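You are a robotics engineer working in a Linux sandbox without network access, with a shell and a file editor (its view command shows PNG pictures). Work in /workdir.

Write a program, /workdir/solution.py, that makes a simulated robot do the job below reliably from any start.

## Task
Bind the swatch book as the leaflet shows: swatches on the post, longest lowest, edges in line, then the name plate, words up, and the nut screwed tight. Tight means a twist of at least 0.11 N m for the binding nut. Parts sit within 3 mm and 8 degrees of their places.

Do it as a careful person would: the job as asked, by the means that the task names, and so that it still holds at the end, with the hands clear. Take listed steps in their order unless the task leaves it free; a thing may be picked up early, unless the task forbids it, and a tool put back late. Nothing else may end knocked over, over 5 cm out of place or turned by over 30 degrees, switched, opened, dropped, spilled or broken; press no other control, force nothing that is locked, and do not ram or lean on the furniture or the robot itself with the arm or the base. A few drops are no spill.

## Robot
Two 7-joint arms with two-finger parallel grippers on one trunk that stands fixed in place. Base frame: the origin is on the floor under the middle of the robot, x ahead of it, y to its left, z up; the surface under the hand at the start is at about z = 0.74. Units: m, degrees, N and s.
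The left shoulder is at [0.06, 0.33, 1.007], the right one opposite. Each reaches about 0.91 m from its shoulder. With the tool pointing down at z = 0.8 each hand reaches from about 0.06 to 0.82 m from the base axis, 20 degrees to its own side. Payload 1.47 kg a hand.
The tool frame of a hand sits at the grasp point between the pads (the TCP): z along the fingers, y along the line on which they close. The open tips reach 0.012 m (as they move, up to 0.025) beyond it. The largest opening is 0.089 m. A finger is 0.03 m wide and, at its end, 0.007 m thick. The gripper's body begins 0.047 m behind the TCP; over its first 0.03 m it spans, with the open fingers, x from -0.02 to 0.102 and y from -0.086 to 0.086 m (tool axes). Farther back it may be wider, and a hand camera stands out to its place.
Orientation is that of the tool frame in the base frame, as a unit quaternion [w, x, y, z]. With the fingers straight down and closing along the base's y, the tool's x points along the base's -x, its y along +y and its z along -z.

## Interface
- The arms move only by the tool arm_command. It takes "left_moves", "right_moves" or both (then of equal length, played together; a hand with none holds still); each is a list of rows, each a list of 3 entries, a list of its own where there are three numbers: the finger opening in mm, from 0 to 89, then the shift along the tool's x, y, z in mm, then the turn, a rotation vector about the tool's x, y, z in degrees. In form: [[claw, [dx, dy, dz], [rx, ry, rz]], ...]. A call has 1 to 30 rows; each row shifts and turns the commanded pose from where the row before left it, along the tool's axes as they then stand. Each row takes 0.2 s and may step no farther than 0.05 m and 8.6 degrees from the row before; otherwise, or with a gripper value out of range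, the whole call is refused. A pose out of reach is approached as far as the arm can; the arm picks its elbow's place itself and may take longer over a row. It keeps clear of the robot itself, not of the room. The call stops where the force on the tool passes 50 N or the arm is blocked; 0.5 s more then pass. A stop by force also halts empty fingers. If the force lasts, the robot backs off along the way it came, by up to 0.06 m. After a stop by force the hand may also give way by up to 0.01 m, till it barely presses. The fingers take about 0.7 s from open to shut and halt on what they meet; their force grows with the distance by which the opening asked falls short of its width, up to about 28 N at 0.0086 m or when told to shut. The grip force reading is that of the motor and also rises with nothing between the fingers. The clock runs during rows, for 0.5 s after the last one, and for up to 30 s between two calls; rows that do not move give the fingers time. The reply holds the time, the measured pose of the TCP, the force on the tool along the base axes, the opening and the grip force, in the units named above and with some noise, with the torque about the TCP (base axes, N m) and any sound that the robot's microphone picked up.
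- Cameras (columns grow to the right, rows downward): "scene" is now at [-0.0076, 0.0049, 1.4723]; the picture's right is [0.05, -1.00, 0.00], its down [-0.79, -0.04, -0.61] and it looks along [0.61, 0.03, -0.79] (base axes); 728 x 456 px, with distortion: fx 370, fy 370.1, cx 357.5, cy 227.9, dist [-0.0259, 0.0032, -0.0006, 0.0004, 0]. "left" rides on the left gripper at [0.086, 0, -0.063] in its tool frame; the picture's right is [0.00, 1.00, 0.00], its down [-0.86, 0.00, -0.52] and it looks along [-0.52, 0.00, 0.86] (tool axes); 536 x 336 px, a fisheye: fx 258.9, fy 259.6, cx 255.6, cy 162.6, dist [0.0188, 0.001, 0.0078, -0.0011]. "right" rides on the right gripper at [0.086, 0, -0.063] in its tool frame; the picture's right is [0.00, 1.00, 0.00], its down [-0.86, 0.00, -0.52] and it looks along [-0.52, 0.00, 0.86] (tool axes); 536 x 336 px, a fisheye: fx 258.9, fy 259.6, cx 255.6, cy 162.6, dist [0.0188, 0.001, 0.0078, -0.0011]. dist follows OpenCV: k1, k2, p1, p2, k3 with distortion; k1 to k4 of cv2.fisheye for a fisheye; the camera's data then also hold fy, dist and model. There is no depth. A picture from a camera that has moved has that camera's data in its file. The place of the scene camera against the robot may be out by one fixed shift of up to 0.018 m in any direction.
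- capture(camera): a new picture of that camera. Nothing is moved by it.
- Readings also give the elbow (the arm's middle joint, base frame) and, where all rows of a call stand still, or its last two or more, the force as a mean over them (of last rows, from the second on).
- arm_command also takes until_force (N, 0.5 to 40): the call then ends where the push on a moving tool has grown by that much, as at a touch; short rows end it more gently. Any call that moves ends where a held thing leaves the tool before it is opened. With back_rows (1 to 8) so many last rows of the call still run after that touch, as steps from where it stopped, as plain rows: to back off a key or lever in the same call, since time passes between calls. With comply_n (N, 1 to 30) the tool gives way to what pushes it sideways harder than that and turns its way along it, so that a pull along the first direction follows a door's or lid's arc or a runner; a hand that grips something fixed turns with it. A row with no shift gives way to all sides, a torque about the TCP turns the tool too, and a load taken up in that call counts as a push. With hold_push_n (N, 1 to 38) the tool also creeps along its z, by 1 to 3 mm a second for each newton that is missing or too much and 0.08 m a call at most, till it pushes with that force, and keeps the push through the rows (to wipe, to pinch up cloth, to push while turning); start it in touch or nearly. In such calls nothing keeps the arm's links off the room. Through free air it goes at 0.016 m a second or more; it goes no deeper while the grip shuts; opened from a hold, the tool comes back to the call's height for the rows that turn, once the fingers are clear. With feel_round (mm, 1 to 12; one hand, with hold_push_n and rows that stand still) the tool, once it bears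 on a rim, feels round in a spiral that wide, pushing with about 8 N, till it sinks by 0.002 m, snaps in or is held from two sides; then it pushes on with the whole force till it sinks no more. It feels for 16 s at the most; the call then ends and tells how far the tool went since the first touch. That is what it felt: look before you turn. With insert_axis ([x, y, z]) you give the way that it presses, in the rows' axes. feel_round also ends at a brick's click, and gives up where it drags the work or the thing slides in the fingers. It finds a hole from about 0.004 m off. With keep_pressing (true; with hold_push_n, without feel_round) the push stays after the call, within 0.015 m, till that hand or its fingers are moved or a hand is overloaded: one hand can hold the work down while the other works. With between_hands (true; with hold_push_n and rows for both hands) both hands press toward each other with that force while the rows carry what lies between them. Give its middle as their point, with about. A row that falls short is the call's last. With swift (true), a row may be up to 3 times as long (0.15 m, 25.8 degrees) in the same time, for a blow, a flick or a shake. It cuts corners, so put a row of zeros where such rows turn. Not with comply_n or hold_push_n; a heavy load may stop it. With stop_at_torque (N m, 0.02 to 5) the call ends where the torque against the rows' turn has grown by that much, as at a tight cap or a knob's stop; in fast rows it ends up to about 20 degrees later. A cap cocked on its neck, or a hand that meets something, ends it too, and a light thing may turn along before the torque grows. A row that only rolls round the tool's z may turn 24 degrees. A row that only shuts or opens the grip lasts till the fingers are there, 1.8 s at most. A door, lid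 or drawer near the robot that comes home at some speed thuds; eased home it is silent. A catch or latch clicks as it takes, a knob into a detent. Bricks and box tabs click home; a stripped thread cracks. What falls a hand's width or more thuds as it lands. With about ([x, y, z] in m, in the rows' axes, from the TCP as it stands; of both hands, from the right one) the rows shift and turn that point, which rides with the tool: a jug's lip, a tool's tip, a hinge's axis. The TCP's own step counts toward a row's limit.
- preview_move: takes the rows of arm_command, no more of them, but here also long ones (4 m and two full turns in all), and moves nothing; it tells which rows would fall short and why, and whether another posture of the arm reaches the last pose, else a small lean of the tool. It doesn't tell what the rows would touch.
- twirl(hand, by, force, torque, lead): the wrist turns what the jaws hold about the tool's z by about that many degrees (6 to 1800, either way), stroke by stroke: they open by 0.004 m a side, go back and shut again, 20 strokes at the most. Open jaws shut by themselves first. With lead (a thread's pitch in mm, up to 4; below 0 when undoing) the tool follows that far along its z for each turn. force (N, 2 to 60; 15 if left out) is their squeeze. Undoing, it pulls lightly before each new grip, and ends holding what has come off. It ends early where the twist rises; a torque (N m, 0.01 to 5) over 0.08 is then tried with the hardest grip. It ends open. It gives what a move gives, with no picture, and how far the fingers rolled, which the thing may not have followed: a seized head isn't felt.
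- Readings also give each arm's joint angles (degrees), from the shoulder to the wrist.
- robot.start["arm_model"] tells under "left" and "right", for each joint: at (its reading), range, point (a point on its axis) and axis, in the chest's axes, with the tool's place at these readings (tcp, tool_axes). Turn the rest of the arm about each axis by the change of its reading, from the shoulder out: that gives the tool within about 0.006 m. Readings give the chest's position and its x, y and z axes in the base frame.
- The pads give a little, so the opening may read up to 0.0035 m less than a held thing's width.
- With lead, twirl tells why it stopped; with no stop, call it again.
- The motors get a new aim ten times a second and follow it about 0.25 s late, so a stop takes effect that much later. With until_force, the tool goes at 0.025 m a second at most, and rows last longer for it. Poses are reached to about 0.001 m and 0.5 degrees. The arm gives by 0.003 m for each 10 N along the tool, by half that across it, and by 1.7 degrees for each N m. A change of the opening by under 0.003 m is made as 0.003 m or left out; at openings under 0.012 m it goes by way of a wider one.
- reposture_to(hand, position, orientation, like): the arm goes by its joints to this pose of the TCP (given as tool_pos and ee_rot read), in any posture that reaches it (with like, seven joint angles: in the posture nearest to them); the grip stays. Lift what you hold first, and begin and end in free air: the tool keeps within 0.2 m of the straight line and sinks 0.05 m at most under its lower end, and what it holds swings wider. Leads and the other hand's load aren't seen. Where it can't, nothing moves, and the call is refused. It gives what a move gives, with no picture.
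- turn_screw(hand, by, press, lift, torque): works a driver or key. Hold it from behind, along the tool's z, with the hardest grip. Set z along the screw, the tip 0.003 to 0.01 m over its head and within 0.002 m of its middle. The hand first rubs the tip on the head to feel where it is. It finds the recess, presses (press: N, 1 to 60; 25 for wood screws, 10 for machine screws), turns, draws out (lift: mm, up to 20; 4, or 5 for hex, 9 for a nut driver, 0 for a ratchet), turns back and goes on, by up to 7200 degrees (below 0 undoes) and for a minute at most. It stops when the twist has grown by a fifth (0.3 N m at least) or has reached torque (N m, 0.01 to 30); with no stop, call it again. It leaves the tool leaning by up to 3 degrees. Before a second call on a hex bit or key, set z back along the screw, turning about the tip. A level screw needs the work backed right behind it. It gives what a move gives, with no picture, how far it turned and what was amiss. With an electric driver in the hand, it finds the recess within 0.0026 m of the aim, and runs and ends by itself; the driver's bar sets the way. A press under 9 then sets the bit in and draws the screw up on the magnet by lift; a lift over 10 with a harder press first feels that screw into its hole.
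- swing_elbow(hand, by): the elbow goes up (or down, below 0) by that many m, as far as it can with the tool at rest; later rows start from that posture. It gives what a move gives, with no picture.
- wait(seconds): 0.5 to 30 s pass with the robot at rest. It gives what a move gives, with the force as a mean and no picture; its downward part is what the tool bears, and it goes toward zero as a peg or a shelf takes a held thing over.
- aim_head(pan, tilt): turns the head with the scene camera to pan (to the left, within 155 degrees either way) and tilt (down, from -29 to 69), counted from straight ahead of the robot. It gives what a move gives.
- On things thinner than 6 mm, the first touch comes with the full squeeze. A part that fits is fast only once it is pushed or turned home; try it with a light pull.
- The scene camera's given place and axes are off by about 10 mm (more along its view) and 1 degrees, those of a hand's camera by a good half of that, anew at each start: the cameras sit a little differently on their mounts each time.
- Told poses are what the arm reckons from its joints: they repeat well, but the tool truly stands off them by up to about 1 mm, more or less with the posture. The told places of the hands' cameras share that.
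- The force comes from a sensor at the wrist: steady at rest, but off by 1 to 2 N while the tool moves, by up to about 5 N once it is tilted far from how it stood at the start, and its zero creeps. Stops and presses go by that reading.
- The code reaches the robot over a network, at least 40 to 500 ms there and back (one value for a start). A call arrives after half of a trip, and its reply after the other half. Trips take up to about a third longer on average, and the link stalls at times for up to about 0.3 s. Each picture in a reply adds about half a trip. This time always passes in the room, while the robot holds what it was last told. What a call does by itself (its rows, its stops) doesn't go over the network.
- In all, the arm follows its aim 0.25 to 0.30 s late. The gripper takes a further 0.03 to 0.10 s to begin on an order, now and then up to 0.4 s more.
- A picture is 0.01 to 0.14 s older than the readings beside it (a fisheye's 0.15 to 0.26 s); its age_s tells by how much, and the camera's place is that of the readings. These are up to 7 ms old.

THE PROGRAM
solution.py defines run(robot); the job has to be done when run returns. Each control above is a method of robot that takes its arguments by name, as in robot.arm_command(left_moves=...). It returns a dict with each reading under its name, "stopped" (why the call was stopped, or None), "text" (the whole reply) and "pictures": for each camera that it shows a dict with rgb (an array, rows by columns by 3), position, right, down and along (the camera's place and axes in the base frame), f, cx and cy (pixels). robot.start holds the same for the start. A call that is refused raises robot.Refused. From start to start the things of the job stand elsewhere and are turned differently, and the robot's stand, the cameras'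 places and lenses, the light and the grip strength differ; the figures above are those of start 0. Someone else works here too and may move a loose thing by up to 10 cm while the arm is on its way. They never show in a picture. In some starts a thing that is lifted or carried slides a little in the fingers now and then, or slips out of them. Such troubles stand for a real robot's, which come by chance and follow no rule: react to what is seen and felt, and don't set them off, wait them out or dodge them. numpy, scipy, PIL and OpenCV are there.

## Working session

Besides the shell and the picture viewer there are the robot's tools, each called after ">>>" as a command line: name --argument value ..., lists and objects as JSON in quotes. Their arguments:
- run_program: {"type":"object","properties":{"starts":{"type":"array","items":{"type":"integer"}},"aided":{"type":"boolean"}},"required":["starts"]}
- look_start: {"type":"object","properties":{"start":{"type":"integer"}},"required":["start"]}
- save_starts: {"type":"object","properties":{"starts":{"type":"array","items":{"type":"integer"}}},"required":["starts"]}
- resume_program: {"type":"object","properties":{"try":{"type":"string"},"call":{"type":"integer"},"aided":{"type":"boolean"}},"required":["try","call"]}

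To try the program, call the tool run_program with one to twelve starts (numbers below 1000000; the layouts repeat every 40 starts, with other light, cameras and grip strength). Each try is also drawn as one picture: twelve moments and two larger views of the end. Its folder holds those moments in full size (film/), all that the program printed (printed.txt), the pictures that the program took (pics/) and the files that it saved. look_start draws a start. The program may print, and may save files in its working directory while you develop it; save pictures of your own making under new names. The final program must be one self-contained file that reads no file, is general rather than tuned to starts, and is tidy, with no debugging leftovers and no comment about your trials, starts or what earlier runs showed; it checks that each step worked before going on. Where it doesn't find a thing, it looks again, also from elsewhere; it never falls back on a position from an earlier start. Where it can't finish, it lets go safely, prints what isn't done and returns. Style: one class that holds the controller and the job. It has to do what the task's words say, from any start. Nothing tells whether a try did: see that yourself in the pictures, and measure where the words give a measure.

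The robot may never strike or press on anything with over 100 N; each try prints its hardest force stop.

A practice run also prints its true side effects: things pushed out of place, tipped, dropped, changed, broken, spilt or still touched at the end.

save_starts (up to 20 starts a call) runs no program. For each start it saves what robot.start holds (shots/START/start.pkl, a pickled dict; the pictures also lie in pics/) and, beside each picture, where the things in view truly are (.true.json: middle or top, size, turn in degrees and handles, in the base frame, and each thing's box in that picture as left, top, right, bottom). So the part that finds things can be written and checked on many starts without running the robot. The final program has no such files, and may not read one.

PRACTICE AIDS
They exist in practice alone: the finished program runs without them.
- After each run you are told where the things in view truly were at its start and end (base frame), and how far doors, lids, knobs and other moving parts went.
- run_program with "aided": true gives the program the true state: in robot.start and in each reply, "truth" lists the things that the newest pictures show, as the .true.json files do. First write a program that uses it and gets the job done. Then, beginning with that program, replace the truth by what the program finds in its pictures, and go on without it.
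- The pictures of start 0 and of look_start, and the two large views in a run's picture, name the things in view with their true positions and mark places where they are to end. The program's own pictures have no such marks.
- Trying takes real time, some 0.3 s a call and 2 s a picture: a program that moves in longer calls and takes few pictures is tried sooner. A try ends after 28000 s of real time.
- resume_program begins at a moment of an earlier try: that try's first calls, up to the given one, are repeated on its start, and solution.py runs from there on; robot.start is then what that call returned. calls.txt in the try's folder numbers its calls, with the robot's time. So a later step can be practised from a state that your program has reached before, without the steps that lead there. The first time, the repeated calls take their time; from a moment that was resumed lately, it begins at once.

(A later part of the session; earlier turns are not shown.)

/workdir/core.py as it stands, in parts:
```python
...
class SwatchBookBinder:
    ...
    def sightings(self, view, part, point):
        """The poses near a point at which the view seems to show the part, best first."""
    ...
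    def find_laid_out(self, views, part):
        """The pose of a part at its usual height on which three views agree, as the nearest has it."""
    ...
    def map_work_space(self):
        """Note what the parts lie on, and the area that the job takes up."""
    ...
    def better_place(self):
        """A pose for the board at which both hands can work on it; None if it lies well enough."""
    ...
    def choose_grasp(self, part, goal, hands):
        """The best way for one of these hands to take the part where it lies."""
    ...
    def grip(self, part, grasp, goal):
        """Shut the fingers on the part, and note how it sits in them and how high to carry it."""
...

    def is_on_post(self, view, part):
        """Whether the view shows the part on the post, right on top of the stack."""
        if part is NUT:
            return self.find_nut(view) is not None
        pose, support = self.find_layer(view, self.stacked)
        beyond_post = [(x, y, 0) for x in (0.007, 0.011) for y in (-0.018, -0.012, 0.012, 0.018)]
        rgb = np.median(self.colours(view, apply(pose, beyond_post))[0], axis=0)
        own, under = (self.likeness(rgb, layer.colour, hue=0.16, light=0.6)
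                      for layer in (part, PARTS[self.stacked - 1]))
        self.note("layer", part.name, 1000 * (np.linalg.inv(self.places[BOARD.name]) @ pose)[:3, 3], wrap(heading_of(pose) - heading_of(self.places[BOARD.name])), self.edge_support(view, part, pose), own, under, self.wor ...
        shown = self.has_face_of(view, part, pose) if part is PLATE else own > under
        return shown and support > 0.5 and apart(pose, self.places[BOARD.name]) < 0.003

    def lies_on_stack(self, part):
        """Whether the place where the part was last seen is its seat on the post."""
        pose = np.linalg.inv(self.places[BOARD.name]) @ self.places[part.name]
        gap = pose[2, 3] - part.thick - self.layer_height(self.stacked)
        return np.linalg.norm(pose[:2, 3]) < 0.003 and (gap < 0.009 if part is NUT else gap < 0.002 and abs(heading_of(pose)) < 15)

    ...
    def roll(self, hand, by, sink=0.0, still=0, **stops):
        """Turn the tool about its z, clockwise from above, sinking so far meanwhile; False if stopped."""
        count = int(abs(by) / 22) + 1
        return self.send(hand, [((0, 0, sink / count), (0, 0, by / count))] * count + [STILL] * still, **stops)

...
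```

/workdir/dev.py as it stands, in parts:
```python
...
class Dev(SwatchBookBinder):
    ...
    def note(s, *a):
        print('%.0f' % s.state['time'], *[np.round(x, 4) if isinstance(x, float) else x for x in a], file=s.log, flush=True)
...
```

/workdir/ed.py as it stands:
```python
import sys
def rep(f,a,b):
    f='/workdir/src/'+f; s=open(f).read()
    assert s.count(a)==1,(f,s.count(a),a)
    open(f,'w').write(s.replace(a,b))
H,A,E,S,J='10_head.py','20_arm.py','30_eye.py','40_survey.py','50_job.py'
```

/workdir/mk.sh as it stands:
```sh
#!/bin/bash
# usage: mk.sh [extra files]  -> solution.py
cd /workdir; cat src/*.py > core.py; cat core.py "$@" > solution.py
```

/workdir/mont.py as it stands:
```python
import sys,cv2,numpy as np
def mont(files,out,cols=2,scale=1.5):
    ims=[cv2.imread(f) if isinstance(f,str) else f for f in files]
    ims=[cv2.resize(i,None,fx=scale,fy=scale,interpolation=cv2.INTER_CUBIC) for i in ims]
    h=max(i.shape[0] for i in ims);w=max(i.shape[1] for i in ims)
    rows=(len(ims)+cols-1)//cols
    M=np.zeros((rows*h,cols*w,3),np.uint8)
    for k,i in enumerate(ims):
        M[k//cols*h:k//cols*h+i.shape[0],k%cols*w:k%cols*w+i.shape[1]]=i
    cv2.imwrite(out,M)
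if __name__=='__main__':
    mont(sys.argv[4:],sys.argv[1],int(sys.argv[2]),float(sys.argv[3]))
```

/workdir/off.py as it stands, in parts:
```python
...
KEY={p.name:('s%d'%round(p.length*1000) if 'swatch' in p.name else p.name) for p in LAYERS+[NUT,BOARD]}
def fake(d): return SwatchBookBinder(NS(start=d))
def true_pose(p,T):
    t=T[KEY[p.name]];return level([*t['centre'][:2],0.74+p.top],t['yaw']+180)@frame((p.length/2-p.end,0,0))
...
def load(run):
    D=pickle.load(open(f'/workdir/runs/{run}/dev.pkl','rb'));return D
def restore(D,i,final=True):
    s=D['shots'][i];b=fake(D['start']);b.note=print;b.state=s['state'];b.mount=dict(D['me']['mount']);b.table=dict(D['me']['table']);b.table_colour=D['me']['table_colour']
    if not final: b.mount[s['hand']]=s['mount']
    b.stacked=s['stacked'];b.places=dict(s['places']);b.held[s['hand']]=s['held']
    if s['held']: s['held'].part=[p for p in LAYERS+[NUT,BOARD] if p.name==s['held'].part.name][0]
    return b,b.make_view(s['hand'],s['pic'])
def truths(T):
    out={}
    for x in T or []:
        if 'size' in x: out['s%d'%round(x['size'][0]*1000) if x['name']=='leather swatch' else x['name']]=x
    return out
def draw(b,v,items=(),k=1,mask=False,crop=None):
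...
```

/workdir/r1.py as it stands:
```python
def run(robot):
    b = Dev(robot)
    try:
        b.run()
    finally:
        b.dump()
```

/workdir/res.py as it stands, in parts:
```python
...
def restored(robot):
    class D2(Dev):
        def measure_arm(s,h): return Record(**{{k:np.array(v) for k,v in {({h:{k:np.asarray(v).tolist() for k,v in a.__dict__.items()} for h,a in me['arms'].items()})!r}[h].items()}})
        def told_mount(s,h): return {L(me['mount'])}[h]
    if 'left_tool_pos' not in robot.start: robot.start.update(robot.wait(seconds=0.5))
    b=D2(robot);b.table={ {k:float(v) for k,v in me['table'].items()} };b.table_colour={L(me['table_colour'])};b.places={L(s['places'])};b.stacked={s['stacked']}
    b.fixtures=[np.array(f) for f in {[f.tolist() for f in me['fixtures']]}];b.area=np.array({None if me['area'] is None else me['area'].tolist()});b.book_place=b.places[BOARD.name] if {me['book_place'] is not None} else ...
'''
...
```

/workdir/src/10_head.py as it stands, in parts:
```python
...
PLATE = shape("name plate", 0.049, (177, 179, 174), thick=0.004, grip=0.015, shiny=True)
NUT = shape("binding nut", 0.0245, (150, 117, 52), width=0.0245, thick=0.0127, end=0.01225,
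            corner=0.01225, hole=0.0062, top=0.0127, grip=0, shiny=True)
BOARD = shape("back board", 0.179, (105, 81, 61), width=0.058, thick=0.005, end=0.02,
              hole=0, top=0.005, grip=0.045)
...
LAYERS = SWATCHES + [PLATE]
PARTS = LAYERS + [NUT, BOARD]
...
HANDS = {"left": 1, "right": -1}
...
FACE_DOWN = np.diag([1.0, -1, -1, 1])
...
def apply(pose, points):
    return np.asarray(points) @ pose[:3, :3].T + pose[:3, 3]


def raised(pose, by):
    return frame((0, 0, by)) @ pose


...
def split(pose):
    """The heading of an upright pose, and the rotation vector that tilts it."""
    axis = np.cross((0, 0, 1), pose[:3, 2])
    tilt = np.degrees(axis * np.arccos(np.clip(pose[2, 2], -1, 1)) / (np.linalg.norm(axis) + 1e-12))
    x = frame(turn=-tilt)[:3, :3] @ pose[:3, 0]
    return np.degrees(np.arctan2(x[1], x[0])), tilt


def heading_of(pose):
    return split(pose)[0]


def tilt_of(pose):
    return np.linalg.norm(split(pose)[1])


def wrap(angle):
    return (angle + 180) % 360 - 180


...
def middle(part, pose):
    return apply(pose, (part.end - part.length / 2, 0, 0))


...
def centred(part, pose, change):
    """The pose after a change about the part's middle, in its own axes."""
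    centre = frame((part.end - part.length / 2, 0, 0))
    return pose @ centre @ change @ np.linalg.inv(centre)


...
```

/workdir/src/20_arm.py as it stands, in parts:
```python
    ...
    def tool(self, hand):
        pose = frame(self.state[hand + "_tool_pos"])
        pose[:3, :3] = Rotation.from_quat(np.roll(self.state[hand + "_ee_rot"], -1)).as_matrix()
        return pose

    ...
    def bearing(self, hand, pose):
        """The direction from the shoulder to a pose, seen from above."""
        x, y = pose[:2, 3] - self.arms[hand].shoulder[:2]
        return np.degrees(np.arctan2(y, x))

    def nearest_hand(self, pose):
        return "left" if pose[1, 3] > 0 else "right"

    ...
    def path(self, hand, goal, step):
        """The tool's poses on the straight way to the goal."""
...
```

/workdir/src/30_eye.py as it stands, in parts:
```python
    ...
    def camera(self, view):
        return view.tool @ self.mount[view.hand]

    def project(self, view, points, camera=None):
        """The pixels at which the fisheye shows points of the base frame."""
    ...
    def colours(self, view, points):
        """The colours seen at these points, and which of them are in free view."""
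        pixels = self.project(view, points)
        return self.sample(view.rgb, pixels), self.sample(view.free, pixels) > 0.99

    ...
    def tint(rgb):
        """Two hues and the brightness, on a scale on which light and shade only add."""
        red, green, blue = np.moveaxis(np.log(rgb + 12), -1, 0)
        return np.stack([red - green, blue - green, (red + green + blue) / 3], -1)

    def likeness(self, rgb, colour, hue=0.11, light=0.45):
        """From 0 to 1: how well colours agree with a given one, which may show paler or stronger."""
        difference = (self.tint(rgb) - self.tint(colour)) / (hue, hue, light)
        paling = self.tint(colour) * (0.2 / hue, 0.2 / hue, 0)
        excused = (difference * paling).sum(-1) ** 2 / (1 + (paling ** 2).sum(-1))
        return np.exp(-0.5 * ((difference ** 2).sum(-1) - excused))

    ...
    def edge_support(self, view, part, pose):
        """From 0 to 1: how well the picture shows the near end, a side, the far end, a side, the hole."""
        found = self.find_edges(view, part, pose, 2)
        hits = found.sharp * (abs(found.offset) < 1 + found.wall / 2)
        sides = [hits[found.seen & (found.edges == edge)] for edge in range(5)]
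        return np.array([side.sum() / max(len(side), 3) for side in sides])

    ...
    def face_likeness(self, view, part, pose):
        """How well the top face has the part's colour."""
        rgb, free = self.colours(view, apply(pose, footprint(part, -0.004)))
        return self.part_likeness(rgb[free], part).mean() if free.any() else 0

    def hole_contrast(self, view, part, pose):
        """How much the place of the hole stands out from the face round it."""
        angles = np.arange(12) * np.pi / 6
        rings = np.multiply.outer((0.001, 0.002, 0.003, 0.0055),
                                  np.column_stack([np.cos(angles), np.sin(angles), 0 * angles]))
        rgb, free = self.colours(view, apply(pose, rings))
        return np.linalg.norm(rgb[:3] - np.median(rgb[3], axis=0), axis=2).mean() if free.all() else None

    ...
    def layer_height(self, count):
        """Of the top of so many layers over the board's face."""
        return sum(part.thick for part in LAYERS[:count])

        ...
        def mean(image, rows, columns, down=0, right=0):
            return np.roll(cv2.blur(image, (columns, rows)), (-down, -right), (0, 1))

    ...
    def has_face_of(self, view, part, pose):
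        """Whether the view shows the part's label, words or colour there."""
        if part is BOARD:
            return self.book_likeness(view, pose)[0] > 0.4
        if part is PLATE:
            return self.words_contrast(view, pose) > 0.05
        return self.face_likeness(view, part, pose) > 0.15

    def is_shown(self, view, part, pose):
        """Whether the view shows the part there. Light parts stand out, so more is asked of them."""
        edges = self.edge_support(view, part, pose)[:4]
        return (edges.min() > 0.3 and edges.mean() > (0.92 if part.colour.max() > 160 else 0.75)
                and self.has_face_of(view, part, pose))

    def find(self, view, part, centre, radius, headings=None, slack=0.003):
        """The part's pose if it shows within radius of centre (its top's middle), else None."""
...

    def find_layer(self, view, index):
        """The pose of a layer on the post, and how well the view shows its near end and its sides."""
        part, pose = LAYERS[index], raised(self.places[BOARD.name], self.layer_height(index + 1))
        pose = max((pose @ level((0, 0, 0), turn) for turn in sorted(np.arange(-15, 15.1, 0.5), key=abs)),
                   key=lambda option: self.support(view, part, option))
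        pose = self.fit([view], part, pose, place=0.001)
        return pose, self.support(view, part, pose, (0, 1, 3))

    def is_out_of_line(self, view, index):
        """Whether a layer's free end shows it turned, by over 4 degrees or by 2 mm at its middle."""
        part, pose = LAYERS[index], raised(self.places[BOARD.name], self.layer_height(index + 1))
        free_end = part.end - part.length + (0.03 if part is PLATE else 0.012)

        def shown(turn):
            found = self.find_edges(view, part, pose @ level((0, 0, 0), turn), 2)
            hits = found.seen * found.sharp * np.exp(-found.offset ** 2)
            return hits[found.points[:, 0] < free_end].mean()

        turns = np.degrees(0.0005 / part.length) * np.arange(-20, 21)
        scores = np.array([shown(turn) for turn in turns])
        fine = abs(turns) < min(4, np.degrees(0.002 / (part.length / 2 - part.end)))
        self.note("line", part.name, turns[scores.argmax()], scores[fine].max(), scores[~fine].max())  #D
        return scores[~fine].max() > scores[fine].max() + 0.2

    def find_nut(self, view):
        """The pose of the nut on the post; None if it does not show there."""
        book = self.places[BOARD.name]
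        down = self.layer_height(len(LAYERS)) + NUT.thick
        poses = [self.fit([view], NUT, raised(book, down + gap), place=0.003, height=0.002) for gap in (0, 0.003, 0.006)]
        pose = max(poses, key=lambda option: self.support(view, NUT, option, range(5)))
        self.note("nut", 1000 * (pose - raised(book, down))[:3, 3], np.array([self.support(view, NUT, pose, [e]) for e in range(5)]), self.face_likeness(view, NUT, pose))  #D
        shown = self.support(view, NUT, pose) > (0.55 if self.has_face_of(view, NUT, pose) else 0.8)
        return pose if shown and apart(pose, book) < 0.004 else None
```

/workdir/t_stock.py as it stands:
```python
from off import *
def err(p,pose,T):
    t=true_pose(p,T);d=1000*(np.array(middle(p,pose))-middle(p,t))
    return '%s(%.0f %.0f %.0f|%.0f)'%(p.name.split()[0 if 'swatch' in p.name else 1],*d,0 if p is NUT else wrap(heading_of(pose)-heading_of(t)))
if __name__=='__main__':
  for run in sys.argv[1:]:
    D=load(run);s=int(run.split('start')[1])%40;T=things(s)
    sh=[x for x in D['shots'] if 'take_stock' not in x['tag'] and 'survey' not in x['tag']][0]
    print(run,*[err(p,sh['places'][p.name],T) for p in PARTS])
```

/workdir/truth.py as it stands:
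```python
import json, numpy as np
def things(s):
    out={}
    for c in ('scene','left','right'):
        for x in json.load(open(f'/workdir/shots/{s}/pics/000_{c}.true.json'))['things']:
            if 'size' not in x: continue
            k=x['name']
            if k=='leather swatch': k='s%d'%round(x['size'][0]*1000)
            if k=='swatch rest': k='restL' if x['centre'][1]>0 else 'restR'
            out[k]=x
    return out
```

```bash
cd /workdir && export OMP_NUM_THREADS=1 OPENBLAS_NUM_THREADS=1; cat > t_layer.py <<'EOF'
from off import *
R={}
for run in sys.argv[1:]:
    D=load(run);sh=D['shots']
    for i,x in enumerate(sh[:-1]):
        if x['tag'].startswith('add/inspect') and x['stacked']<9 and sh[i+1]['stacked']==x['stacked']+1:
            b,v=restore(D,i);b.places['back board']=sh[i+1]['places']['back board'];k=x['stacked']
            for truth,kk in ((1,k),(0,k+1)):
                if kk>8: continue
                b.stacked=kk;out=[];b.note=lambda *a:out.append(a);part=LAYERS[kk]
                r=b.is_on_post(v,part);a=out[0]
                pose=raised(b.places['back board'],b.layer_height(kk+1));far=part.end-part.length
                t=[b.tint(np.median(b.colours(v,apply(pose,[(far+dx,y,0) for y in np.linspace(-.018,.018,9)]))[0],0)) for dx in (0.005,-0.007)]
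                e=b.tint(part.colour)-b.tint(PARTS[kk-1].colour)
                R.setdefault((kk,truth),[]).append((r,a[4][[0,1,3]].mean(),a[5],a[6],a[7],(t[0]-t[1])@e/(e@e)))
for k,v in sorted(R.items()):
    v=np.array(v,float);print(k,len(v),'ok',v[:,0].mean().round(2),'sup',v[:,1].min().round(2),'own/under',np.round([(v[:,2]/v[:,3]).min(),(v[:,2]/v[:,3]).max()],2),'words',v[:,4].min().round(2),v[:,4].max().round(2),'rel',v[:,5].min().round(2),v[:,5].max().round(2))
EOF
python3 t_layer.py 024_start32 024_start18 026_start{18,22,25,35,36,43,5}
cat > t_grasp.py <<'EOF'
from off import *
import time
for s in range(40):
    d=pickle.load(open(f'shots/{s}/start.pkl','rb'));b=fake(d);T=things(s);out=[]
    b.note=lambda *a:out.append(a)
    for p in PARTS: b.places[p.name]=true_pose(p,T)
    b.map_work_space();g=b.better_place();o='%d now %.3f new %.3f turn %d'%(s,*out[0][1:4]);t=time.time()
    f=lambda x:'%s g%.0f t%d b%.1f s%.0f%s'%(x.hand[0],1000*x.grip,x.turn,1000*x.bite,x.slant,'' if x.ready else ' NR')
    if g is not None:
        x=b.choose_grasp(BOARD,g,HANDS)
        st=dict(b.state);q=np.roll(Rotation.from_matrix(x.tool[:3,:3]).as_quat(),1)
        st[x.hand+'_tool_pos']=x.tool[:3,3];st[x.hand+'_ee_rot']=q;j=list(st[x.hand+'_joint angles']);j[6]=b.arms[x.hand].wrist_sense*wrap(heading_of(x.tool@FACE_DOWN)-b.bearing(x.hand,x.tool));st[x.hand+'_joint angles']=j
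        b.state=st;b.set_claw=lambda *a:0;b.grip(BOARD,x,g)
        o+=' '+f(x)+' h%.0f'%(1000*b.held[x.hand].height)
        b.places[BOARD.name]=g
    o+=' | nut '+f(b.choose_grasp(NUT,None,HANDS))
    for p in LAYERS:
        x=b.choose_grasp(p,None,HANDS)
        if x.hand!=b.nearest_hand(b.places[p.name]) or abs(x.grip-p.grip)>1e-4 or x.bite<0.0058 or x.slant>0.5 or not x.ready: o+=' | '+p.name[:4]+' '+f(x)
    print(o,'%.1fs'%(time.time()-t))
EOF
python3 t_grasp.py
```

```text
(0, 1) 8 ok 1.0 sup 0.69 own/under [ 1.36 17.17] words -0.0 0.02 rel 1.3 1.78
(1, 0) 8 ok 0.0 sup 0.69 own/under [0.04 0.52] words -0.0 0.02 rel -0.02 0.04
(1, 1) 8 ok 0.88 sup 0.41 own/under [ 2.55 37.39] words -0.01 0.01 rel 0.54 0.94
(2, 0) 8 ok 0.0 sup 0.39 own/under [0.02 0.05] words -0.01 0.01 rel -0.0 0.04
(2, 1) 8 ok 1.0 sup 0.99 own/under [24.59 99.56] words -0.0 0.01 rel 0.77 1.1
(3, 0) 8 ok 0.0 sup 0.98 own/under [0. 0.] words -0.0 0.01 rel -0.01 0.01
(3, 1) 8 ok 1.0 sup 0.99 own/under [  4373.65 108020.9 ] words -0.0 0.01 rel 0.71 1.09
(4, 0) 8 ok 0.0 sup 0.96 own/under [0.   0.02] words -0.0 0.01 rel 0.01 0.05
(4, 1) 8 ok 1.0 sup 0.79 own/under [ 42.   842.96] words -0.0 0.01 rel 0.78 1.08
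(5, 0) 8 ok 0.0 sup 0.77 own/under [0. 0.] words -0.01 0.01 rel -0.01 0.03
(5, 1) 8 ok 1.0 sup 1.0 own/under [  28744.98 2214215.36] words -0.01 0.01 rel 0.79 1.03
(6, 0) 8 ok 0.0 sup 1.0 own/under [0.01 0.1 ] words -0.02 0.01 rel -0.1 -0.05
(6, 1) 8 ok 1.0 sup 1.0 own/under [ 5.97 26.95] words -0.0 0.0 rel 0.69 0.91
(7, 0) 8 ok 0.0 sup 1.0 own/under [0.17 0.64] words -0.0 0.0 rel -0.07 0.12
(7, 1) 8 ok 1.0 sup 1.0 own/under [1.12 3.72] words -0.0 0.0 rel 1.08 1.31
(8, 0) 8 ok 0.0 sup 1.0 own/under [0.63 1.15] words -0.0 0.0 rel -0.39 0.2
(8, 1) 6 ok 1.0 sup 1.0 own/under [0.92 1.2 ] words 0.25 0.38 rel -1.12 0.95
0 now 0.031 new 0.020 turn 0 | nut r g0 t45 b10.7 s0 0.5s
1 now -0.044 new 0.013 turn 30 r g45 t0 b5.8 s0 h6 | nut r g0 t0 b10.7 s0 | name r g15 t0 b6.0 s0 0.6s
2 now -0.055 new 0.018 turn 20 l g45 t180 b5.8 s0 h6 | nut l g0 t15 b10.7 s1 0.7s
3 now -0.131 new 0.008 turn 0 l g55 t0 b5.8 s0 h27 | nut l g0 t45 b9.2 s0 | oran r g35 t0 b6.0 s5 0.6s
4 now -0.004 new 0.020 turn 0 r g45 t0 b5.8 s0 h6 | nut l g0 t120 b10.7 s0 0.5s
5 now -0.110 new 0.020 turn 50 l g65 t180 b5.8 s0 h6 | nut r g0 t90 b10.7 s0 | blue l g25 t0 b6.0 s2 | oran r g25 t0 b6.0 s6 | name r g15 t0 b6.0 s0 0.7s
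6 now 0.004 new 0.020 turn -20 | nut l g0 t60 b10.7 s0 0.5s
7 now -0.068 new 0.020 turn -20 r g55 t0 b4.7 s1 h6 | nut r g0 t180 b10.7 s0 0.6s
8 now -0.058 new 0.020 turn 80 l g25 t180 b5.8 s0 h27 | nut l g0 t60 b10.7 s0 | blue l g25 t0 b6.0 s3 | name r g15 t0 b6.0 s0 0.6s
9 now -0.050 new 0.016 turn 0 l g45 t180 b5.8 s0 h6 | nut l g0 t60 b10.7 s0 0.6s
10 now -0.019 new 0.020 turn -10 r g45 t0 b5.8 s0 h6 | nut l g0 t105 b10.7 s0 | blue l g25 t0 b6.0 s1 | oran r g25 t0 b6.0 s4 0.6s
11 now -0.006 new 0.021 turn 10 r g45 t0 b5.8 s0 h6 | nut r g0 t270 b10.7 s0 | name r g15 t0 b6.0 s0 0.6s
12 now -0.020 new 0.020 turn -30 l g45 t180 b5.8 s0 h6 | nut r g0 t45 b10.7 s0 0.7s
13 now -0.016 new 0.020 turn -40 l g45 t180 b5.8 s0 h6 | nut l g0 t300 b10.7 s0 | name r g15 t0 b6.0 s0 0.6s
14 now -0.020 new 0.022 turn 0 r g45 t0 b5.8 s0 h6 | nut r g0 t270 b10.7 s0 0.6s
15 now -0.077 new 0.021 turn -50 r g45 t180 b5.8 s0 h6 | nut l g0 t285 b9.2 s0 0.6s
16 now -0.069 new 0.020 turn 30 r g65 t0 b5.8 s0 h6 | nut r g0 t345 b10.7 s0 0.7s
17 now -0.014 new 0.020 turn 40 r g45 t180 b5.8 s0 h6 | nut r g0 t150 b10.7 s0 0.6s
18 now -0.106 new 0.018 turn 100 l g45 t180 b5.8 s0 h6 | nut l g0 t165 b10.7 s0 0.7s
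19 now -0.007 new 0.021 turn 0 l g45 t180 b5.8 s0 h6 | nut l g0 t15 b10.7 s5 NR | name r g15 t0 b6.0 s0 0.7s
20 now 0.014 new 0.020 turn 0 | nut l g0 t255 b10.7 s0 | name r g15 t0 b6.0 s0 0.5s
21 now 0.001 new 0.020 turn 20 | nut r g0 t60 b10.7 s0 0.5s
22 now -0.032 new 0.021 turn 80 r g45 t180 b5.8 s0 h27 | nut l g0 t120 b7.5 s11 NR | name r g15 t0 b6.0 s0 0.7s
23 now -0.012 new 0.022 turn -10 r g45 t180 b5.8 s0 h6 | nut r g0 t30 b10.7 s0 | blue l g15 t0 b6.0 s0 0.7s
24 now 0.002 new 0.021 turn 20 | nut l g0 t15 b10.7 s0 | name r g15 t0 b6.0 s0 0.5s
25 now -0.041 new 0.012 turn -80 r g45 t0 b5.8 s0 h27 | nut r g0 t105 b10.7 s0 0.6s
26 now -0.037 new 0.022 turn 10 l g45 t180 b5.8 s0 h6 | nut l g0 t180 b10.7 s0 | name r g15 t0 b6.0 s0 0.6s
27 now -0.012 new 0.013 turn -10 r g45 t180 b5.8 s0 h6 | nut r g0 t105 b10.7 s0 | blue l g15 t0 b6.0 s0 0.5s
28 now 0.002 new 0.021 turn -20 | nut l g0 t240 b10.7 s0 | name r g15 t0 b6.0 s0 0.5s
29 now -0.015 new 0.020 turn -10 r g45 t180 b5.8 s0 h6 | nut r g0 t75 b10.7 s0 0.6s
30 now -0.111 new 0.020 turn 30 r g5 t180 b5.8 s0 h27 | nut l g0 t300 b10.7 s0 0.7s
31 now -0.024 new 0.020 turn -20 l g45 t180 b5.8 s0 h6 | nut l g0 t15 b10.7 s0 0.7s
32 now -0.058 new 0.024 turn -10 r g45 t180 b5.8 s0 h6 | nut r g0 t240 b5.9 s13 NR | name r g15 t0 b6.0 s0 0.7s
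33 now -0.063 new 0.019 turn 0 l g15 t180 b5.8 s0 h6 | nut l g0 t90 b10.7 s0 | name r g15 t0 b6.0 s0 0.6s
34 now 0.001 new 0.020 turn 0 | nut l g0 t180 b10.7 s0 0.5s
35 now -0.028 new 0.011 turn 0 l g45 t180 b5.8 s0 h6 | nut r g0 t165 b9.2 s0 | blue l g25 t0 b5.6 s9 | oran r g25 t0 b6.0 s1 0.7s
36 now -0.040 new 0.018 turn -30 l g45 t0 b5.8 s0 h6 | nut l g0 t15 b7.4 s13 NR | oran r g25 t0 b6.0 s2 | name r g15 t0 b6.0 s0 0.7s
37 now -0.023 new 0.020 turn 10 r g45 t180 b5.8 s0 h6 | nut r g0 t180 b10.7 s0 0.6s
38 now -0.003 new 0.023 turn 0 l g45 t180 b5.8 s0 h6 | nut l g0 t330 b10.7 s0 0.6s
39 now -0.066 new 0.018 turn 10 r g45 t180 b5.8 s0 h6 | nut l g0 t0 b4.5 s8 NR 0.6s
```

```bash
cd /workdir && export OMP_NUM_THREADS=1 OPENBLAS_NUM_THREADS=1; cat >> ed.py <<'EOF'
def cut(f,start,end,new):
    p='/workdir/src/'+f;s=open(p).read()
    i=s.index(start);j=s.index(end,i+1) if end else len(s)
    open(p,'w').write(s[:i]+new+s[j:])
EOF
python3 - <<'EOF'
from ed import *
cut(E,'''    def find_layer(''','''    def is_out_of_line(''','')
cut(J,'''    def is_on_post(''','''    def lies_on_stack(''','''    def is_on_post(self, view, part):
        """Whether the view shows the part on top of the stack, from beyond the post to its far end."""
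        if part is NUT:
            return self.find_nut(view) is not None
        pose = raised(self.places[BOARD.name], self.layer_height(self.stacked + 1))
        if part is PLATE:
            return self.has_face_of(view, part, pose)
        ends = [[(x, y, 0) for y in (-0.015, -0.01, 0.01, 0.015)] for x in (0.008, part.end - part.length + 0.006)]
        rgb = np.median(self.colours(view, apply(pose, ends))[0], axis=1)
        own, under = (self.likeness(rgb, layer.colour, hue=0.16, light=0.6)
                      for layer in (part, PARTS[self.stacked - 1]))
        self.note("layer", part.name, own, under)  #D
        return (own > under).all()

''')
EOF
./mk.sh; cat > t_layer.py <<'EOF'
from off import *
R={}
for run in sys.argv[1:]:
    D=load(run);sh=D['shots']
    for i,x in enumerate(sh[:-1]):
        if x['tag'].startswith('add/inspect') and x['stacked']<9 and sh[i+1]['stacked']==x['stacked']+1:
            b,v=restore(D,i);b.places['back board']=sh[i+1]['places']['back board'];k=x['stacked']
            for truth,kk in ((1,k),(0,k+1)):
                if kk>8: continue
                b.stacked=kk;out=[];b.note=lambda *a:out.append(a);part=LAYERS[kk]
                r=b.is_on_post(v,part);a=out[0] if out else (0,0,np.ones(2),np.ones(2))
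                R.setdefault((kk,truth),[]).append((r,*(a[2]/a[3])))
for k,v in sorted(R.items()):
    v=np.array(v,float);print(k,len(v),'ok',v[:,0].mean().round(2),np.round(v[:,1:].min(0) if k[1] else v[:,1:].max(0),2),end='; ')
EOF
python3 t_layer.py 024_start32 024_start18 026_start{18,22,25,35,36,43,5}
cat > t_sight.py <<'EOF'
from off import *
import time
def te(p,pose,T):
    t=T.get(KEY[p.name])
    return 'none' if t is None else '(d%s tilt %.0f/%.0f hd %.0f)'%(np.round(1000*(np.array(centred(p,pose,np.eye(4))[:3,3]*0+middle(p,pose))-t['centre'])),tilt_of(pose),t['tilt'],wrap(heading_of(pose)-t['yaw']-180))
if __name__=='__main__':
  for run,name,ids in (('026_start18','name plate',range(46,58)),('024_start3','back board',range(14,22))):
    D=load(run);p=[q for q in PARTS if q.name==name][0];got=[]
    for i in ids:
        b,v=restore(D,i);T=truths(D['shots'][i]['truth']);t=time.time()
        cam=b.camera(v);pt=cam[:3,3]+cam[:3,2]*(0.74-cam[2,3])/cam[2,2]
        S=b.sightings(v,p,pt)
        print(run,i,v.hand,pt[:2],name in T,['%.2f %s'%(s,te(p,q,T)) for s,q in S],'%.1fs'%(time.time()-t))
EOF
echo; python3 t_sight.py
```

```text
(0, 1) 8 ok 1.0 [1.26 1.6 ]; (1, 0) 8 ok 0.0 [0.56 0.5 ]; (1, 1) 8 ok 1.0 [2.43 1.73]; (2, 0) 8 ok 0.0 [0.05 0.05]; (2, 1) 8 ok 1.0 [20.12 12.05]; (3, 0) 8 ok 0.0 [0. 0.]; (3, 1) 8 ok 1.0 [3651.37 7114.91]; (4, 0) 8 ok 0.0 [0.02 0.02]; (4, 1) 8 ok 1.0 [74.48 24.66]; (5, 0) 8 ok 0.0 [0. 0.]; (5, 1) 8 ok 1.0 [26151.29  2071.41]; (6, 0) 8 ok 0.0 [0.11 0.33]; (6, 1) 8 ok 1.0 [6.36 5.69]; (7, 0) 8 ok 0.0 [0.61 0.64]; (7, 1) 8 ok 0.88 [1.08 0.84]; (8, 0) 8 ok 0.0 [1. 1.]; (8, 1) 6 ok 1.0 [1. 1.]; 
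026_start18 46 left [0.53 0.  ] True ['1.00 (d[ 0.  0. -0.] tilt 15/17 hd 1)'] 1.5s
026_start18 47 left [0.5  0.02] True ['1.00 (d[ 1. -0. -1.] tilt 16/17 hd 0)'] 1.5s
026_start18 48 left [0.68 0.02] True ['1.00 (d[1. 1. 3.] tilt 16/17 hd 0)', '0.81 (d[ 55. -58.  25.] tilt 18/17 hd 180)'] 1.5s
026_start18 49 right [ 0.5  -0.03] True ['1.00 (d[ 1.  7. -4.] tilt 14/17 hd -2)', '1.00 (d[ -1. -10.  11.] tilt 17/17 hd -2)'] 1.3s
026_start18 50 left [0.5  0.22] True [] 1.4s
026_start18 51 right [ 0.68 -0.03] True ['0.81 (d[ 52. -75.  19.] tilt 2/17 hd -1)'] 1.3s
026_start18 52 left [0.68 0.22] True ['0.99 (d[ 52. -80.  12.] tilt 37/17 hd -179)', '0.82 (d[ 54. -66.  22.] tilt 32/17 hd -178)'] 1.3s
026_start18 53 right [ 0.5  -0.23] True [] 1.4s
026_start18 54 right [ 0.68 -0.23] True [] 1.3s
026_start18 55 left [0.47 0.09] True ['1.00 (d[ 1. -0.  3.] tilt 14/17 hd -1)'] 1.3s
026_start18 56 left [0.43 0.1 ] True ['1.00 (d[0. 0. 2.] tilt 14/17 hd -0)'] 1.3s
026_start18 57 left [0.55 0.08] True ['1.00 (d[1. 1. 3.] tilt 17/17 hd -0)'] 1.3s
024_start3 14 left [ 0.59 -0.  ] True ['0.97 (d[  1.   6. -16.] tilt 12/16 hd 1)'] 1.9s
024_start3 15 left [0.68 0.02] True ['0.97 (d[  1.   5. -15.] tilt 15/16 hd 1)'] 2.4s
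024_start3 16 left [0.5  0.02] True ['0.95 (d[  1.   5. -16.] tilt 15/16 hd 0)'] 2.5s
024_start3 17 right [ 0.68 -0.03] True ['0.99 (d[  0.   5. -17.] tilt 15/16 hd 0)'] 2.7s
024_start3 18 right [ 0.5  -0.03] True ['1.00 (d[ -1.   1. -13.] tilt 14/16 hd 2)', '0.82 (d[ -5. -16.  -4.] tilt 30/16 hd 5)'] 2.5s
024_start3 19 left [0.68 0.22] True ['0.74 (d[288. 191.   7.] tilt 4/16 hd 11)'] 2.6s
024_start3 20 left [0.5  0.22] True [] 2.6s
024_start3 21 right [ 0.68 -0.23] True [] 2.6s
```

```bash
cd /workdir && export OMP_NUM_THREADS=1 OPENBLAS_NUM_THREADS=1; python3 - <<'EOF'
from ed import *
cut(J,'''        ends = [[(x, y, 0) for y in (-0.015''','''    def lies_on_stack(''','''        far_end, before = part.end - part.length, PARTS[self.stacked - 1]
        lines = [[(x, y, 0) for y in (-0.015, -0.01, 0.01, 0.015)] for x in (0.008, far_end + 0.006, far_end - 0.007)]
        *ends, beyond = self.tint(np.median(self.colours(view, apply(pose, lines))[0], axis=1))
        change = self.tint(part.colour) - self.tint(before.colour)
        shares = (ends - (self.tint(BOARD.colour) if before is BOARD else beyond)) @ change / (change @ change)
        self.note("layer", part.name, shares)  #D
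        return shares.min() > 0.35

''')
EOF
./mk.sh; sed -i 's/a=out\[0\] if out else (0,0,np.ones(2),np.ones(2))/a=out[0] if out else (0,0,np.ones(2))/; s/\*(a\[2\]\/a\[3\])/*a[2]/' t_layer.py; python3 t_layer.py 024_start32 024_start18 026_start{18,22,25,35,36,43,5}
cat > t_stock2.py <<'EOF'
from off import *
from t_stock import err
import time
for run in sys.argv[1:]:
    D=load(run);s=int(run.split('start')[1])%40;T=things(s)
    idx=[i for i,x in enumerate(D['shots']) if 'survey' in x['tag']]
    V=[restore(D,i)[1] for i in idx];b=restore(D,idx[-1])[0];t0=time.time();o=[]
    for p in PARTS:
        n=[];b.note=lambda *a:n.append(a[3]);q=b.find_laid_out(V,p)
        o.append((err(p,q,T) if q is not None else 'NONE '+p.name)+str(n))
    print(run,*o,'%.0fs'%(time.time()-t0))
EOF
echo; nproc; for r in 024_start32 024_start3 026_start{18,22,25,30,35,36,43,5}; do echo $r; done | xargs -P 4 -n 1 python3 t_stock2.py
```

```text
(0, 1) 8 ok 1.0 [0.52 0.69]; (1, 0) 8 ok 0.0 [0.26 0.04]; (1, 1) 8 ok 1.0 [0.35 0.57]; (2, 0) 8 ok 0.0 [0.07 0.12]; (2, 1) 8 ok 1.0 [0.76 0.76]; (3, 0) 8 ok 0.0 [0.16 0.02]; (3, 1) 8 ok 1.0 [0.72 0.69]; (4, 0) 8 ok 0.0 [0.08 0.03]; (4, 1) 8 ok 1.0 [0.81 0.74]; (5, 0) 8 ok 0.0 [0.04 0.03]; (5, 1) 8 ok 1.0 [0.87 0.8 ]; (6, 0) 8 ok 0.0 [ 0.14 -0.  ]; (6, 1) 8 ok 1.0 [0.59 0.67]; (7, 0) 8 ok 0.0 [0.58 0.13]; (7, 1) 8 ok 1.0 [0.85 1.06]; (8, 0) 8 ok 0.0 [1. 1.]; (8, 1) 6 ok 1.0 [1. 1.]; 
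1
026_start18 black(-0 1 -0|0)[8] brown(-1 1 -1|0)[7] red(0 0 0|0)[8] blue(-0 1 0|0)[6] green(0 -0 1|1)[8] orange(0 0 -0|0)[7] tan(-0 1 -0|0)[7] white(0 0 1|0)[8] plate(-0 1 0|1)[5] nut(-0 0 -0|0)[8] board(-0 3 -2|0)[6] 57s
024_start3 black(-2 -1 -2|0)[7] brown(-1 -0 1|0)[8] red(-0 -2 1|-0)[7] blue(-1 -0 1|0)[6] green(-1 -0 1|0)[8] orange(-1 -1 -2|0)[5] tan(-1 -1 0|0)[7] white(-1 -1 0|0)[9] plate(1 0 2|-0)[6] nut(-1 -0 1|0)[4] board(-2 -3 -1|-1)[7] 64s
024_start32 black(-0 -1 1|0)[7] brown(0 0 2|-0)[7] red(-0 0 1|0)[8] blue(1 1 1|-0)[5] green(1 0 1|-0)[7] orange(1 0 -0|-0)[5] tan(0 0 1|-0)[7] white(0 -0 1|0)[8] plate(1 0 0|0)[6] nut(-0 0 1|0)[1, 1, 5] board(-1 -5 4|0)[7] 71s
026_start22 black(0 0 0|0)[6] brown(-0 0 0|0)[5] red(0 0 0|0)[8] blue(-1 -1 0|0)[6] green(0 -1 2|0)[7] orange(0 0 0|-0)[5] tan(-0 -0 1|0)[7] white(-0 0 1|0)[8] plate(-0 1 3|0)[6] nut(-2 0 -0|0)[1, 5] board(-1 0 0|0)[5] 82s
026_start35 black(0 0 0|-0)[8] brown(-0 1 -0|-0)[8] red(0 1 -0|-0)[8] blue(-0 1 0|0)[4] green(0 -0 0|0)[5] orange(-0 1 -0|-0)[5] tan(-0 -0 0|0)[6] white(0 1 0|-0)[9] plate(0 -0 -0|-0)[5] nut(94 379 0|0)[2, 4] board(-0 0 0|0)[7] 64s
026_start30 black(-1 0 -1|0)[7] brown(0 -2 2|0)[7] red(-1 0 -0|0)[8] blue(1 -0 0|0)[5] green(0 -0 0|0)[7] orange(-0 1 -1|-0)[5] tan(1 0 0|0)[6] white(-1 0 0|0)[8] plate(-0 0 -0|-0)[7] nut(1 -0 1|0)[2, 8] board(0 -2 -0|-0)[5] 77s
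026_start25 black(-0 1 -0|1)[7] brown(0 0 -0|-1)[6] red(1 1 -0|1)[8] blue(0 -0 0|-0)[7] green(1 -1 1|-0)[8] orange(-0 2 0|1)[3] tan(0 0 0|-0)[8] white(1 1 0|1)[8] plate(-0 0 0|0)[6] nut(0 -1 0|0)[2, 7] board(0 -0 -0|0)[5] 91s
026_start36 black(0 -0 1|0)[5] brown(1 -1 2|-0)[7] red(0 -0 -1|-0)[8] blue(0 -0 1|-0)[4] green(1 -0 1|-0)[7] orange(1 0 1|-0)[5] tan(1 -0 0|-0)[7] white(1 0 1|0)[8] plate(-0 -0 0|-0)[5] nut(-0 -1 0|0)[6] board(1 -3 0|-0)[7] 76s
026_start43 black(0 1 -1|0)[6] brown(-0 0 -0|0)[7] red(0 1 0|0)[8] blue(-1 1 0|0)[6] green(-0 -1 1|0)[7] orange(-0 1 0|0)[2, 1, 3] tan(-0 0 0|1)[8] white(0 1 1|0)[1, 9] plate(1 -0 2|0)[5] nut(-1 -2 0|0)[6] board(0 0 1|-0)[7] 46s
026_start5 black(1 0 1|0)[6] brown(-0 0 -0|0)[6] red(1 1 1|0)[8] blue(-1 -0 1|-0)[5] green(-0 -1 1|0)[7] orange(1 1 2|0)[4] tan(-0 -0 1|0)[7] white(1 1 1|0)[8] plate(1 0 2|-0)[5] nut(1 0 0|0)[7] board(2 2 2|0)[6] 40s
```

```bash
cd /workdir && export OMP_NUM_THREADS=1 OPENBLAS_NUM_THREADS=1; cat > v/t.py <<'EOF'
import sys;sys.path.insert(0,'/workdir')
from off import *
run='026_start35';D=load(run);T=things(35)
idx=[i for i,x in enumerate(D['shots']) if 'survey' in x['tag']]
V=[restore(D,i)[1] for i in idx];b=restore(D,idx[-1])[0]
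q=b.find_laid_out(V,NUT);t=true_pose(NUT,T);print(q[:3,3],t[:3,3])
ims=[]
for v in V:
    for P in (q,t):
        f=b.find(v,NUT,P[:3,3],0.02)
        if f is not None:
            c=b.project(v,P[:3,3]).astype(int);print(P is t,b.edge_support(v,NUT,f),b.face_likeness(v,NUT,f),b.hole_contrast(v,NUT,f),1000*(f-P)[:3,3])
            ims.append(draw(b,v,[(NUT,f)],3,crop=(c[0]-40,c[1]-30,c[0]+40,c[1]+30)))
mont(ims,'v/a.png',5,1)
import numpy as np
print(np.round([[things(s)['binding nut']['centre'][i] for s in range(40)] for i in (0,1)],2))
EOF
python3 v/t.py
```

```text
stock binding nut [932.43  81.7  752.9 ] 2
stock binding nut [558.59 235.85 752.9 ] 4
[0.56 0.24 0.75] [ 0.46 -0.14  0.75]
False [0.9  0.88 0.88 0.88 0.17] 0.2194991994753308 5.653467 [-0.02 -0.    0.01]
True [1. 1. 1. 1. 1.] 0.7054082905229317 69.52616 [ 0.21 -1.87 -0.24]
True [1. 1. 1. 1. 1.] 0.7591759879687003 140.13559 [-1.01 -0.27  0.33]
True [1. 1. 1. 1. 1.] 0.8261435261006101 114.05026 [-0.7   0.4  -0.03]
True [1.   1.   0.88 1.   1.  ] 0.7958454617177889 122.22028 [-0.13  0.61  0.4 ]
False [1.   1.   1.   1.   0.36] 0.19238350210936214 8.241919 [ 1.1   2.75 -0.47]
True [1.   0.88 1.   1.   1.  ] 0.7616275412443707 76.95318 [0.69 0.87 1.36]
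True [1. 1. 1. 1. 1.] 0.7546977722669357 114.32244 [-0.44  0.23  0.92]
False [1.   1.   0.99 1.   0.57] 0.18121204671952645 6.4670916 [ 6.78  6.24 -1.44]
True [1. 1. 1. 1. 1.] 0.2799333524579461 179.62608 [-0.36  0.4   0.78]
False [0.88 1.   0.88 1.   0.05] 0.2033667172228846 7.802964 [ 5.13  1.53 -0.57]
[[ 0.46  0.59  0.73  0.48  0.57  0.55  0.72  0.54  0.47  0.43  0.53  0.5   0.42  0.42  0.4   0.41  0.41  0.47  0.6   0.73  0.4   0.54  0.75  0.42  0.64  0.72  0.45  0.53  0.38  0.42  0.58  0.44
   0.78  0.56  0.59  0.46  0.79  0.56  0.43  0.75]
 [-0.   -0.12  0.07  0.14  0.09 -0.07  0.16 -0.    0.2   0.2   0.01 -0.06 -0.26  0.   -0.16  0.15 -0.27 -0.12  0.2   0.05  0.04 -0.01  0.01 -0.07  0.1  -0.1   0.13 -0.05  0.09 -0.14  0.01  0.07
  -0.06  0.05  0.13 -0.14  0.08 -0.11  0.1   0.05]]
```

View /workdir/v/a.png

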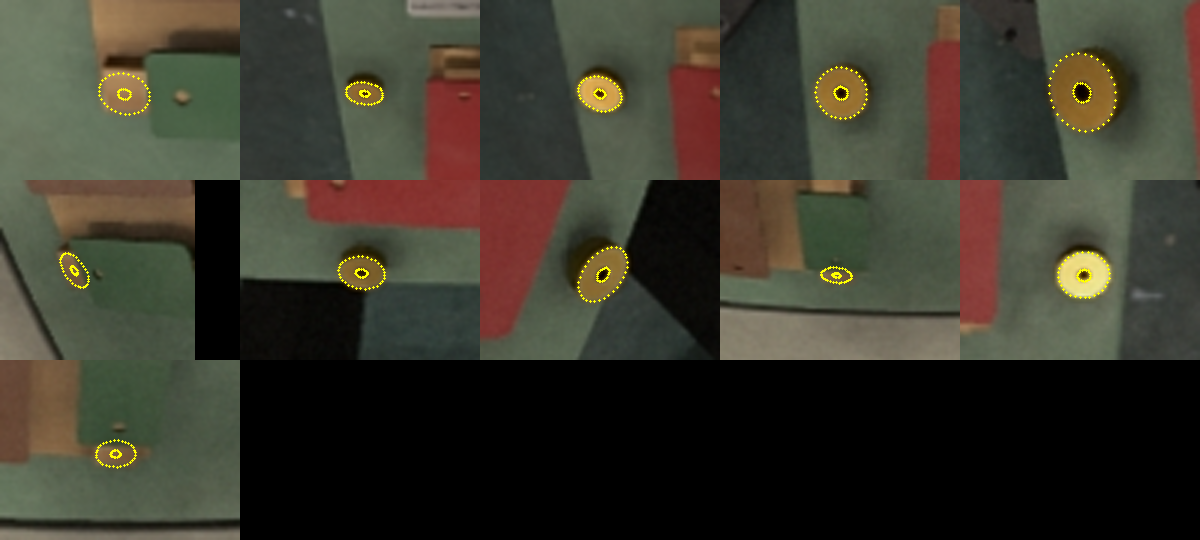

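```bash
cd /workdir && export OMP_NUM_THREADS=1 OPENBLAS_NUM_THREADS=1; python3 - <<'EOF'
from ed import *
rep(E,'''        return self.face_likeness(view, part, pose) > 0.15
''','''        if part is NUT:
            return (self.hole_contrast(view, part, pose) or 0) > 25 or self.face_likeness(view, part, pose) > 0.45
        return self.face_likeness(view, part, pose) > 0.15
''')
rep(E,'''"""Whether the view shows the part's label, words or colour there."""''','''"""Whether the view shows the part's label, words, dark hole or colour there."""''')
rep(E,'''(0.92 if part.colour.max() > 160 else 0.75)''','''(0.92 if part.colour.mean() > 130 else 0.75)''')
rep(E,'''(0.55 if self.has_face_of(view, NUT, pose) else 0.8)''','''(0.55 if self.face_likeness(view, NUT, pose) > 0.2 else 0.8)''')
EOF
./mk.sh; python3 t_stock2.py 026_start35 026_start25 026_start43
sed -i "s/b.book_place=b.places\[BOARD.name\] if {me\['book_place'\] is not None} else None/b.book_place=b.places[BOARD.name] if {me['book_place'] is not None and 'bring_book' not in s['tag'] and 'bring_book\/pick' not in s['tag']} else None\n    b.homes={L(me.get('homes',{}))};b.far={float(me.get('far',0.8))}\n    if not b.homes: b.fixtures=[];b.map_work_space()/" res.py; tail -8 res.py; ./mk.sh dev.py r1.py
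```

```text
026_start35 black(0 0 0|-0)[8] brown(-0 1 -0|-0)[8] red(0 1 -0|-0)[8] blue(-0 1 0|0)[4] green(0 -0 0|0)[5] orange(-0 1 -0|-0)[5] tan(-0 -0 0|0)[6] white(0 1 0|-0)[9] plate(0 -0 -0|-0)[5] nut(0 1 1|0)[7] board(-0 0 0|0)[7] 34s
026_start25 black(-0 1 -0|1)[7] brown(0 0 -0|-1)[6] red(1 1 -0|1)[8] blue(0 -0 0|-0)[7] green(1 -1 1|-0)[8] orange(-0 2 0|1)[4] tan(0 0 0|-0)[8] white(1 1 0|1)[8] plate(-0 0 0|0)[6] nut(0 -1 0|0)[7] board(0 -0 -0|0)[5] 41s
026_start43 black(0 1 -1|0)[6] brown(-0 0 -0|0)[7] red(0 1 0|0)[8] blue(-1 1 0|0)[6] green(-0 -1 1|0)[7] orange(-0 1 0|0)[2, 1, 3] tan(-0 0 0|1)[8] white(0 1 1|0)[1, 9] plate(1 -0 2|0)[5] nut(-1 -2 0|0)[6] board(0 0 1|-0)[7] 34s
    if not b.homes: b.fixtures=[];b.map_work_space()
'''
if h: code+=f"    part=[p for p in LAYERS+[NUT,BOARD] if p.name=={h.part.name!r}][0];b.held[{hand!r}]=Record(part=part,pose=np.array({h.pose.tolist()}));b.claw[{hand!r}]=part.width-0.006\n"
code+='    return b\n'
open('/workdir/v/restored.py','w').write(code)
subprocess.run(['/workdir/mk.sh','dev.py','v/restored.py',body])
calls=[l.split() for l in open(f'/workdir/runs/{run}/calls.txt') if 'capture' in l]
print('call',int(calls[len(calls)-len(D['shots'])+i][0])-1,'hand',hand,s['tag'],'stacked',s['stacked'])
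```

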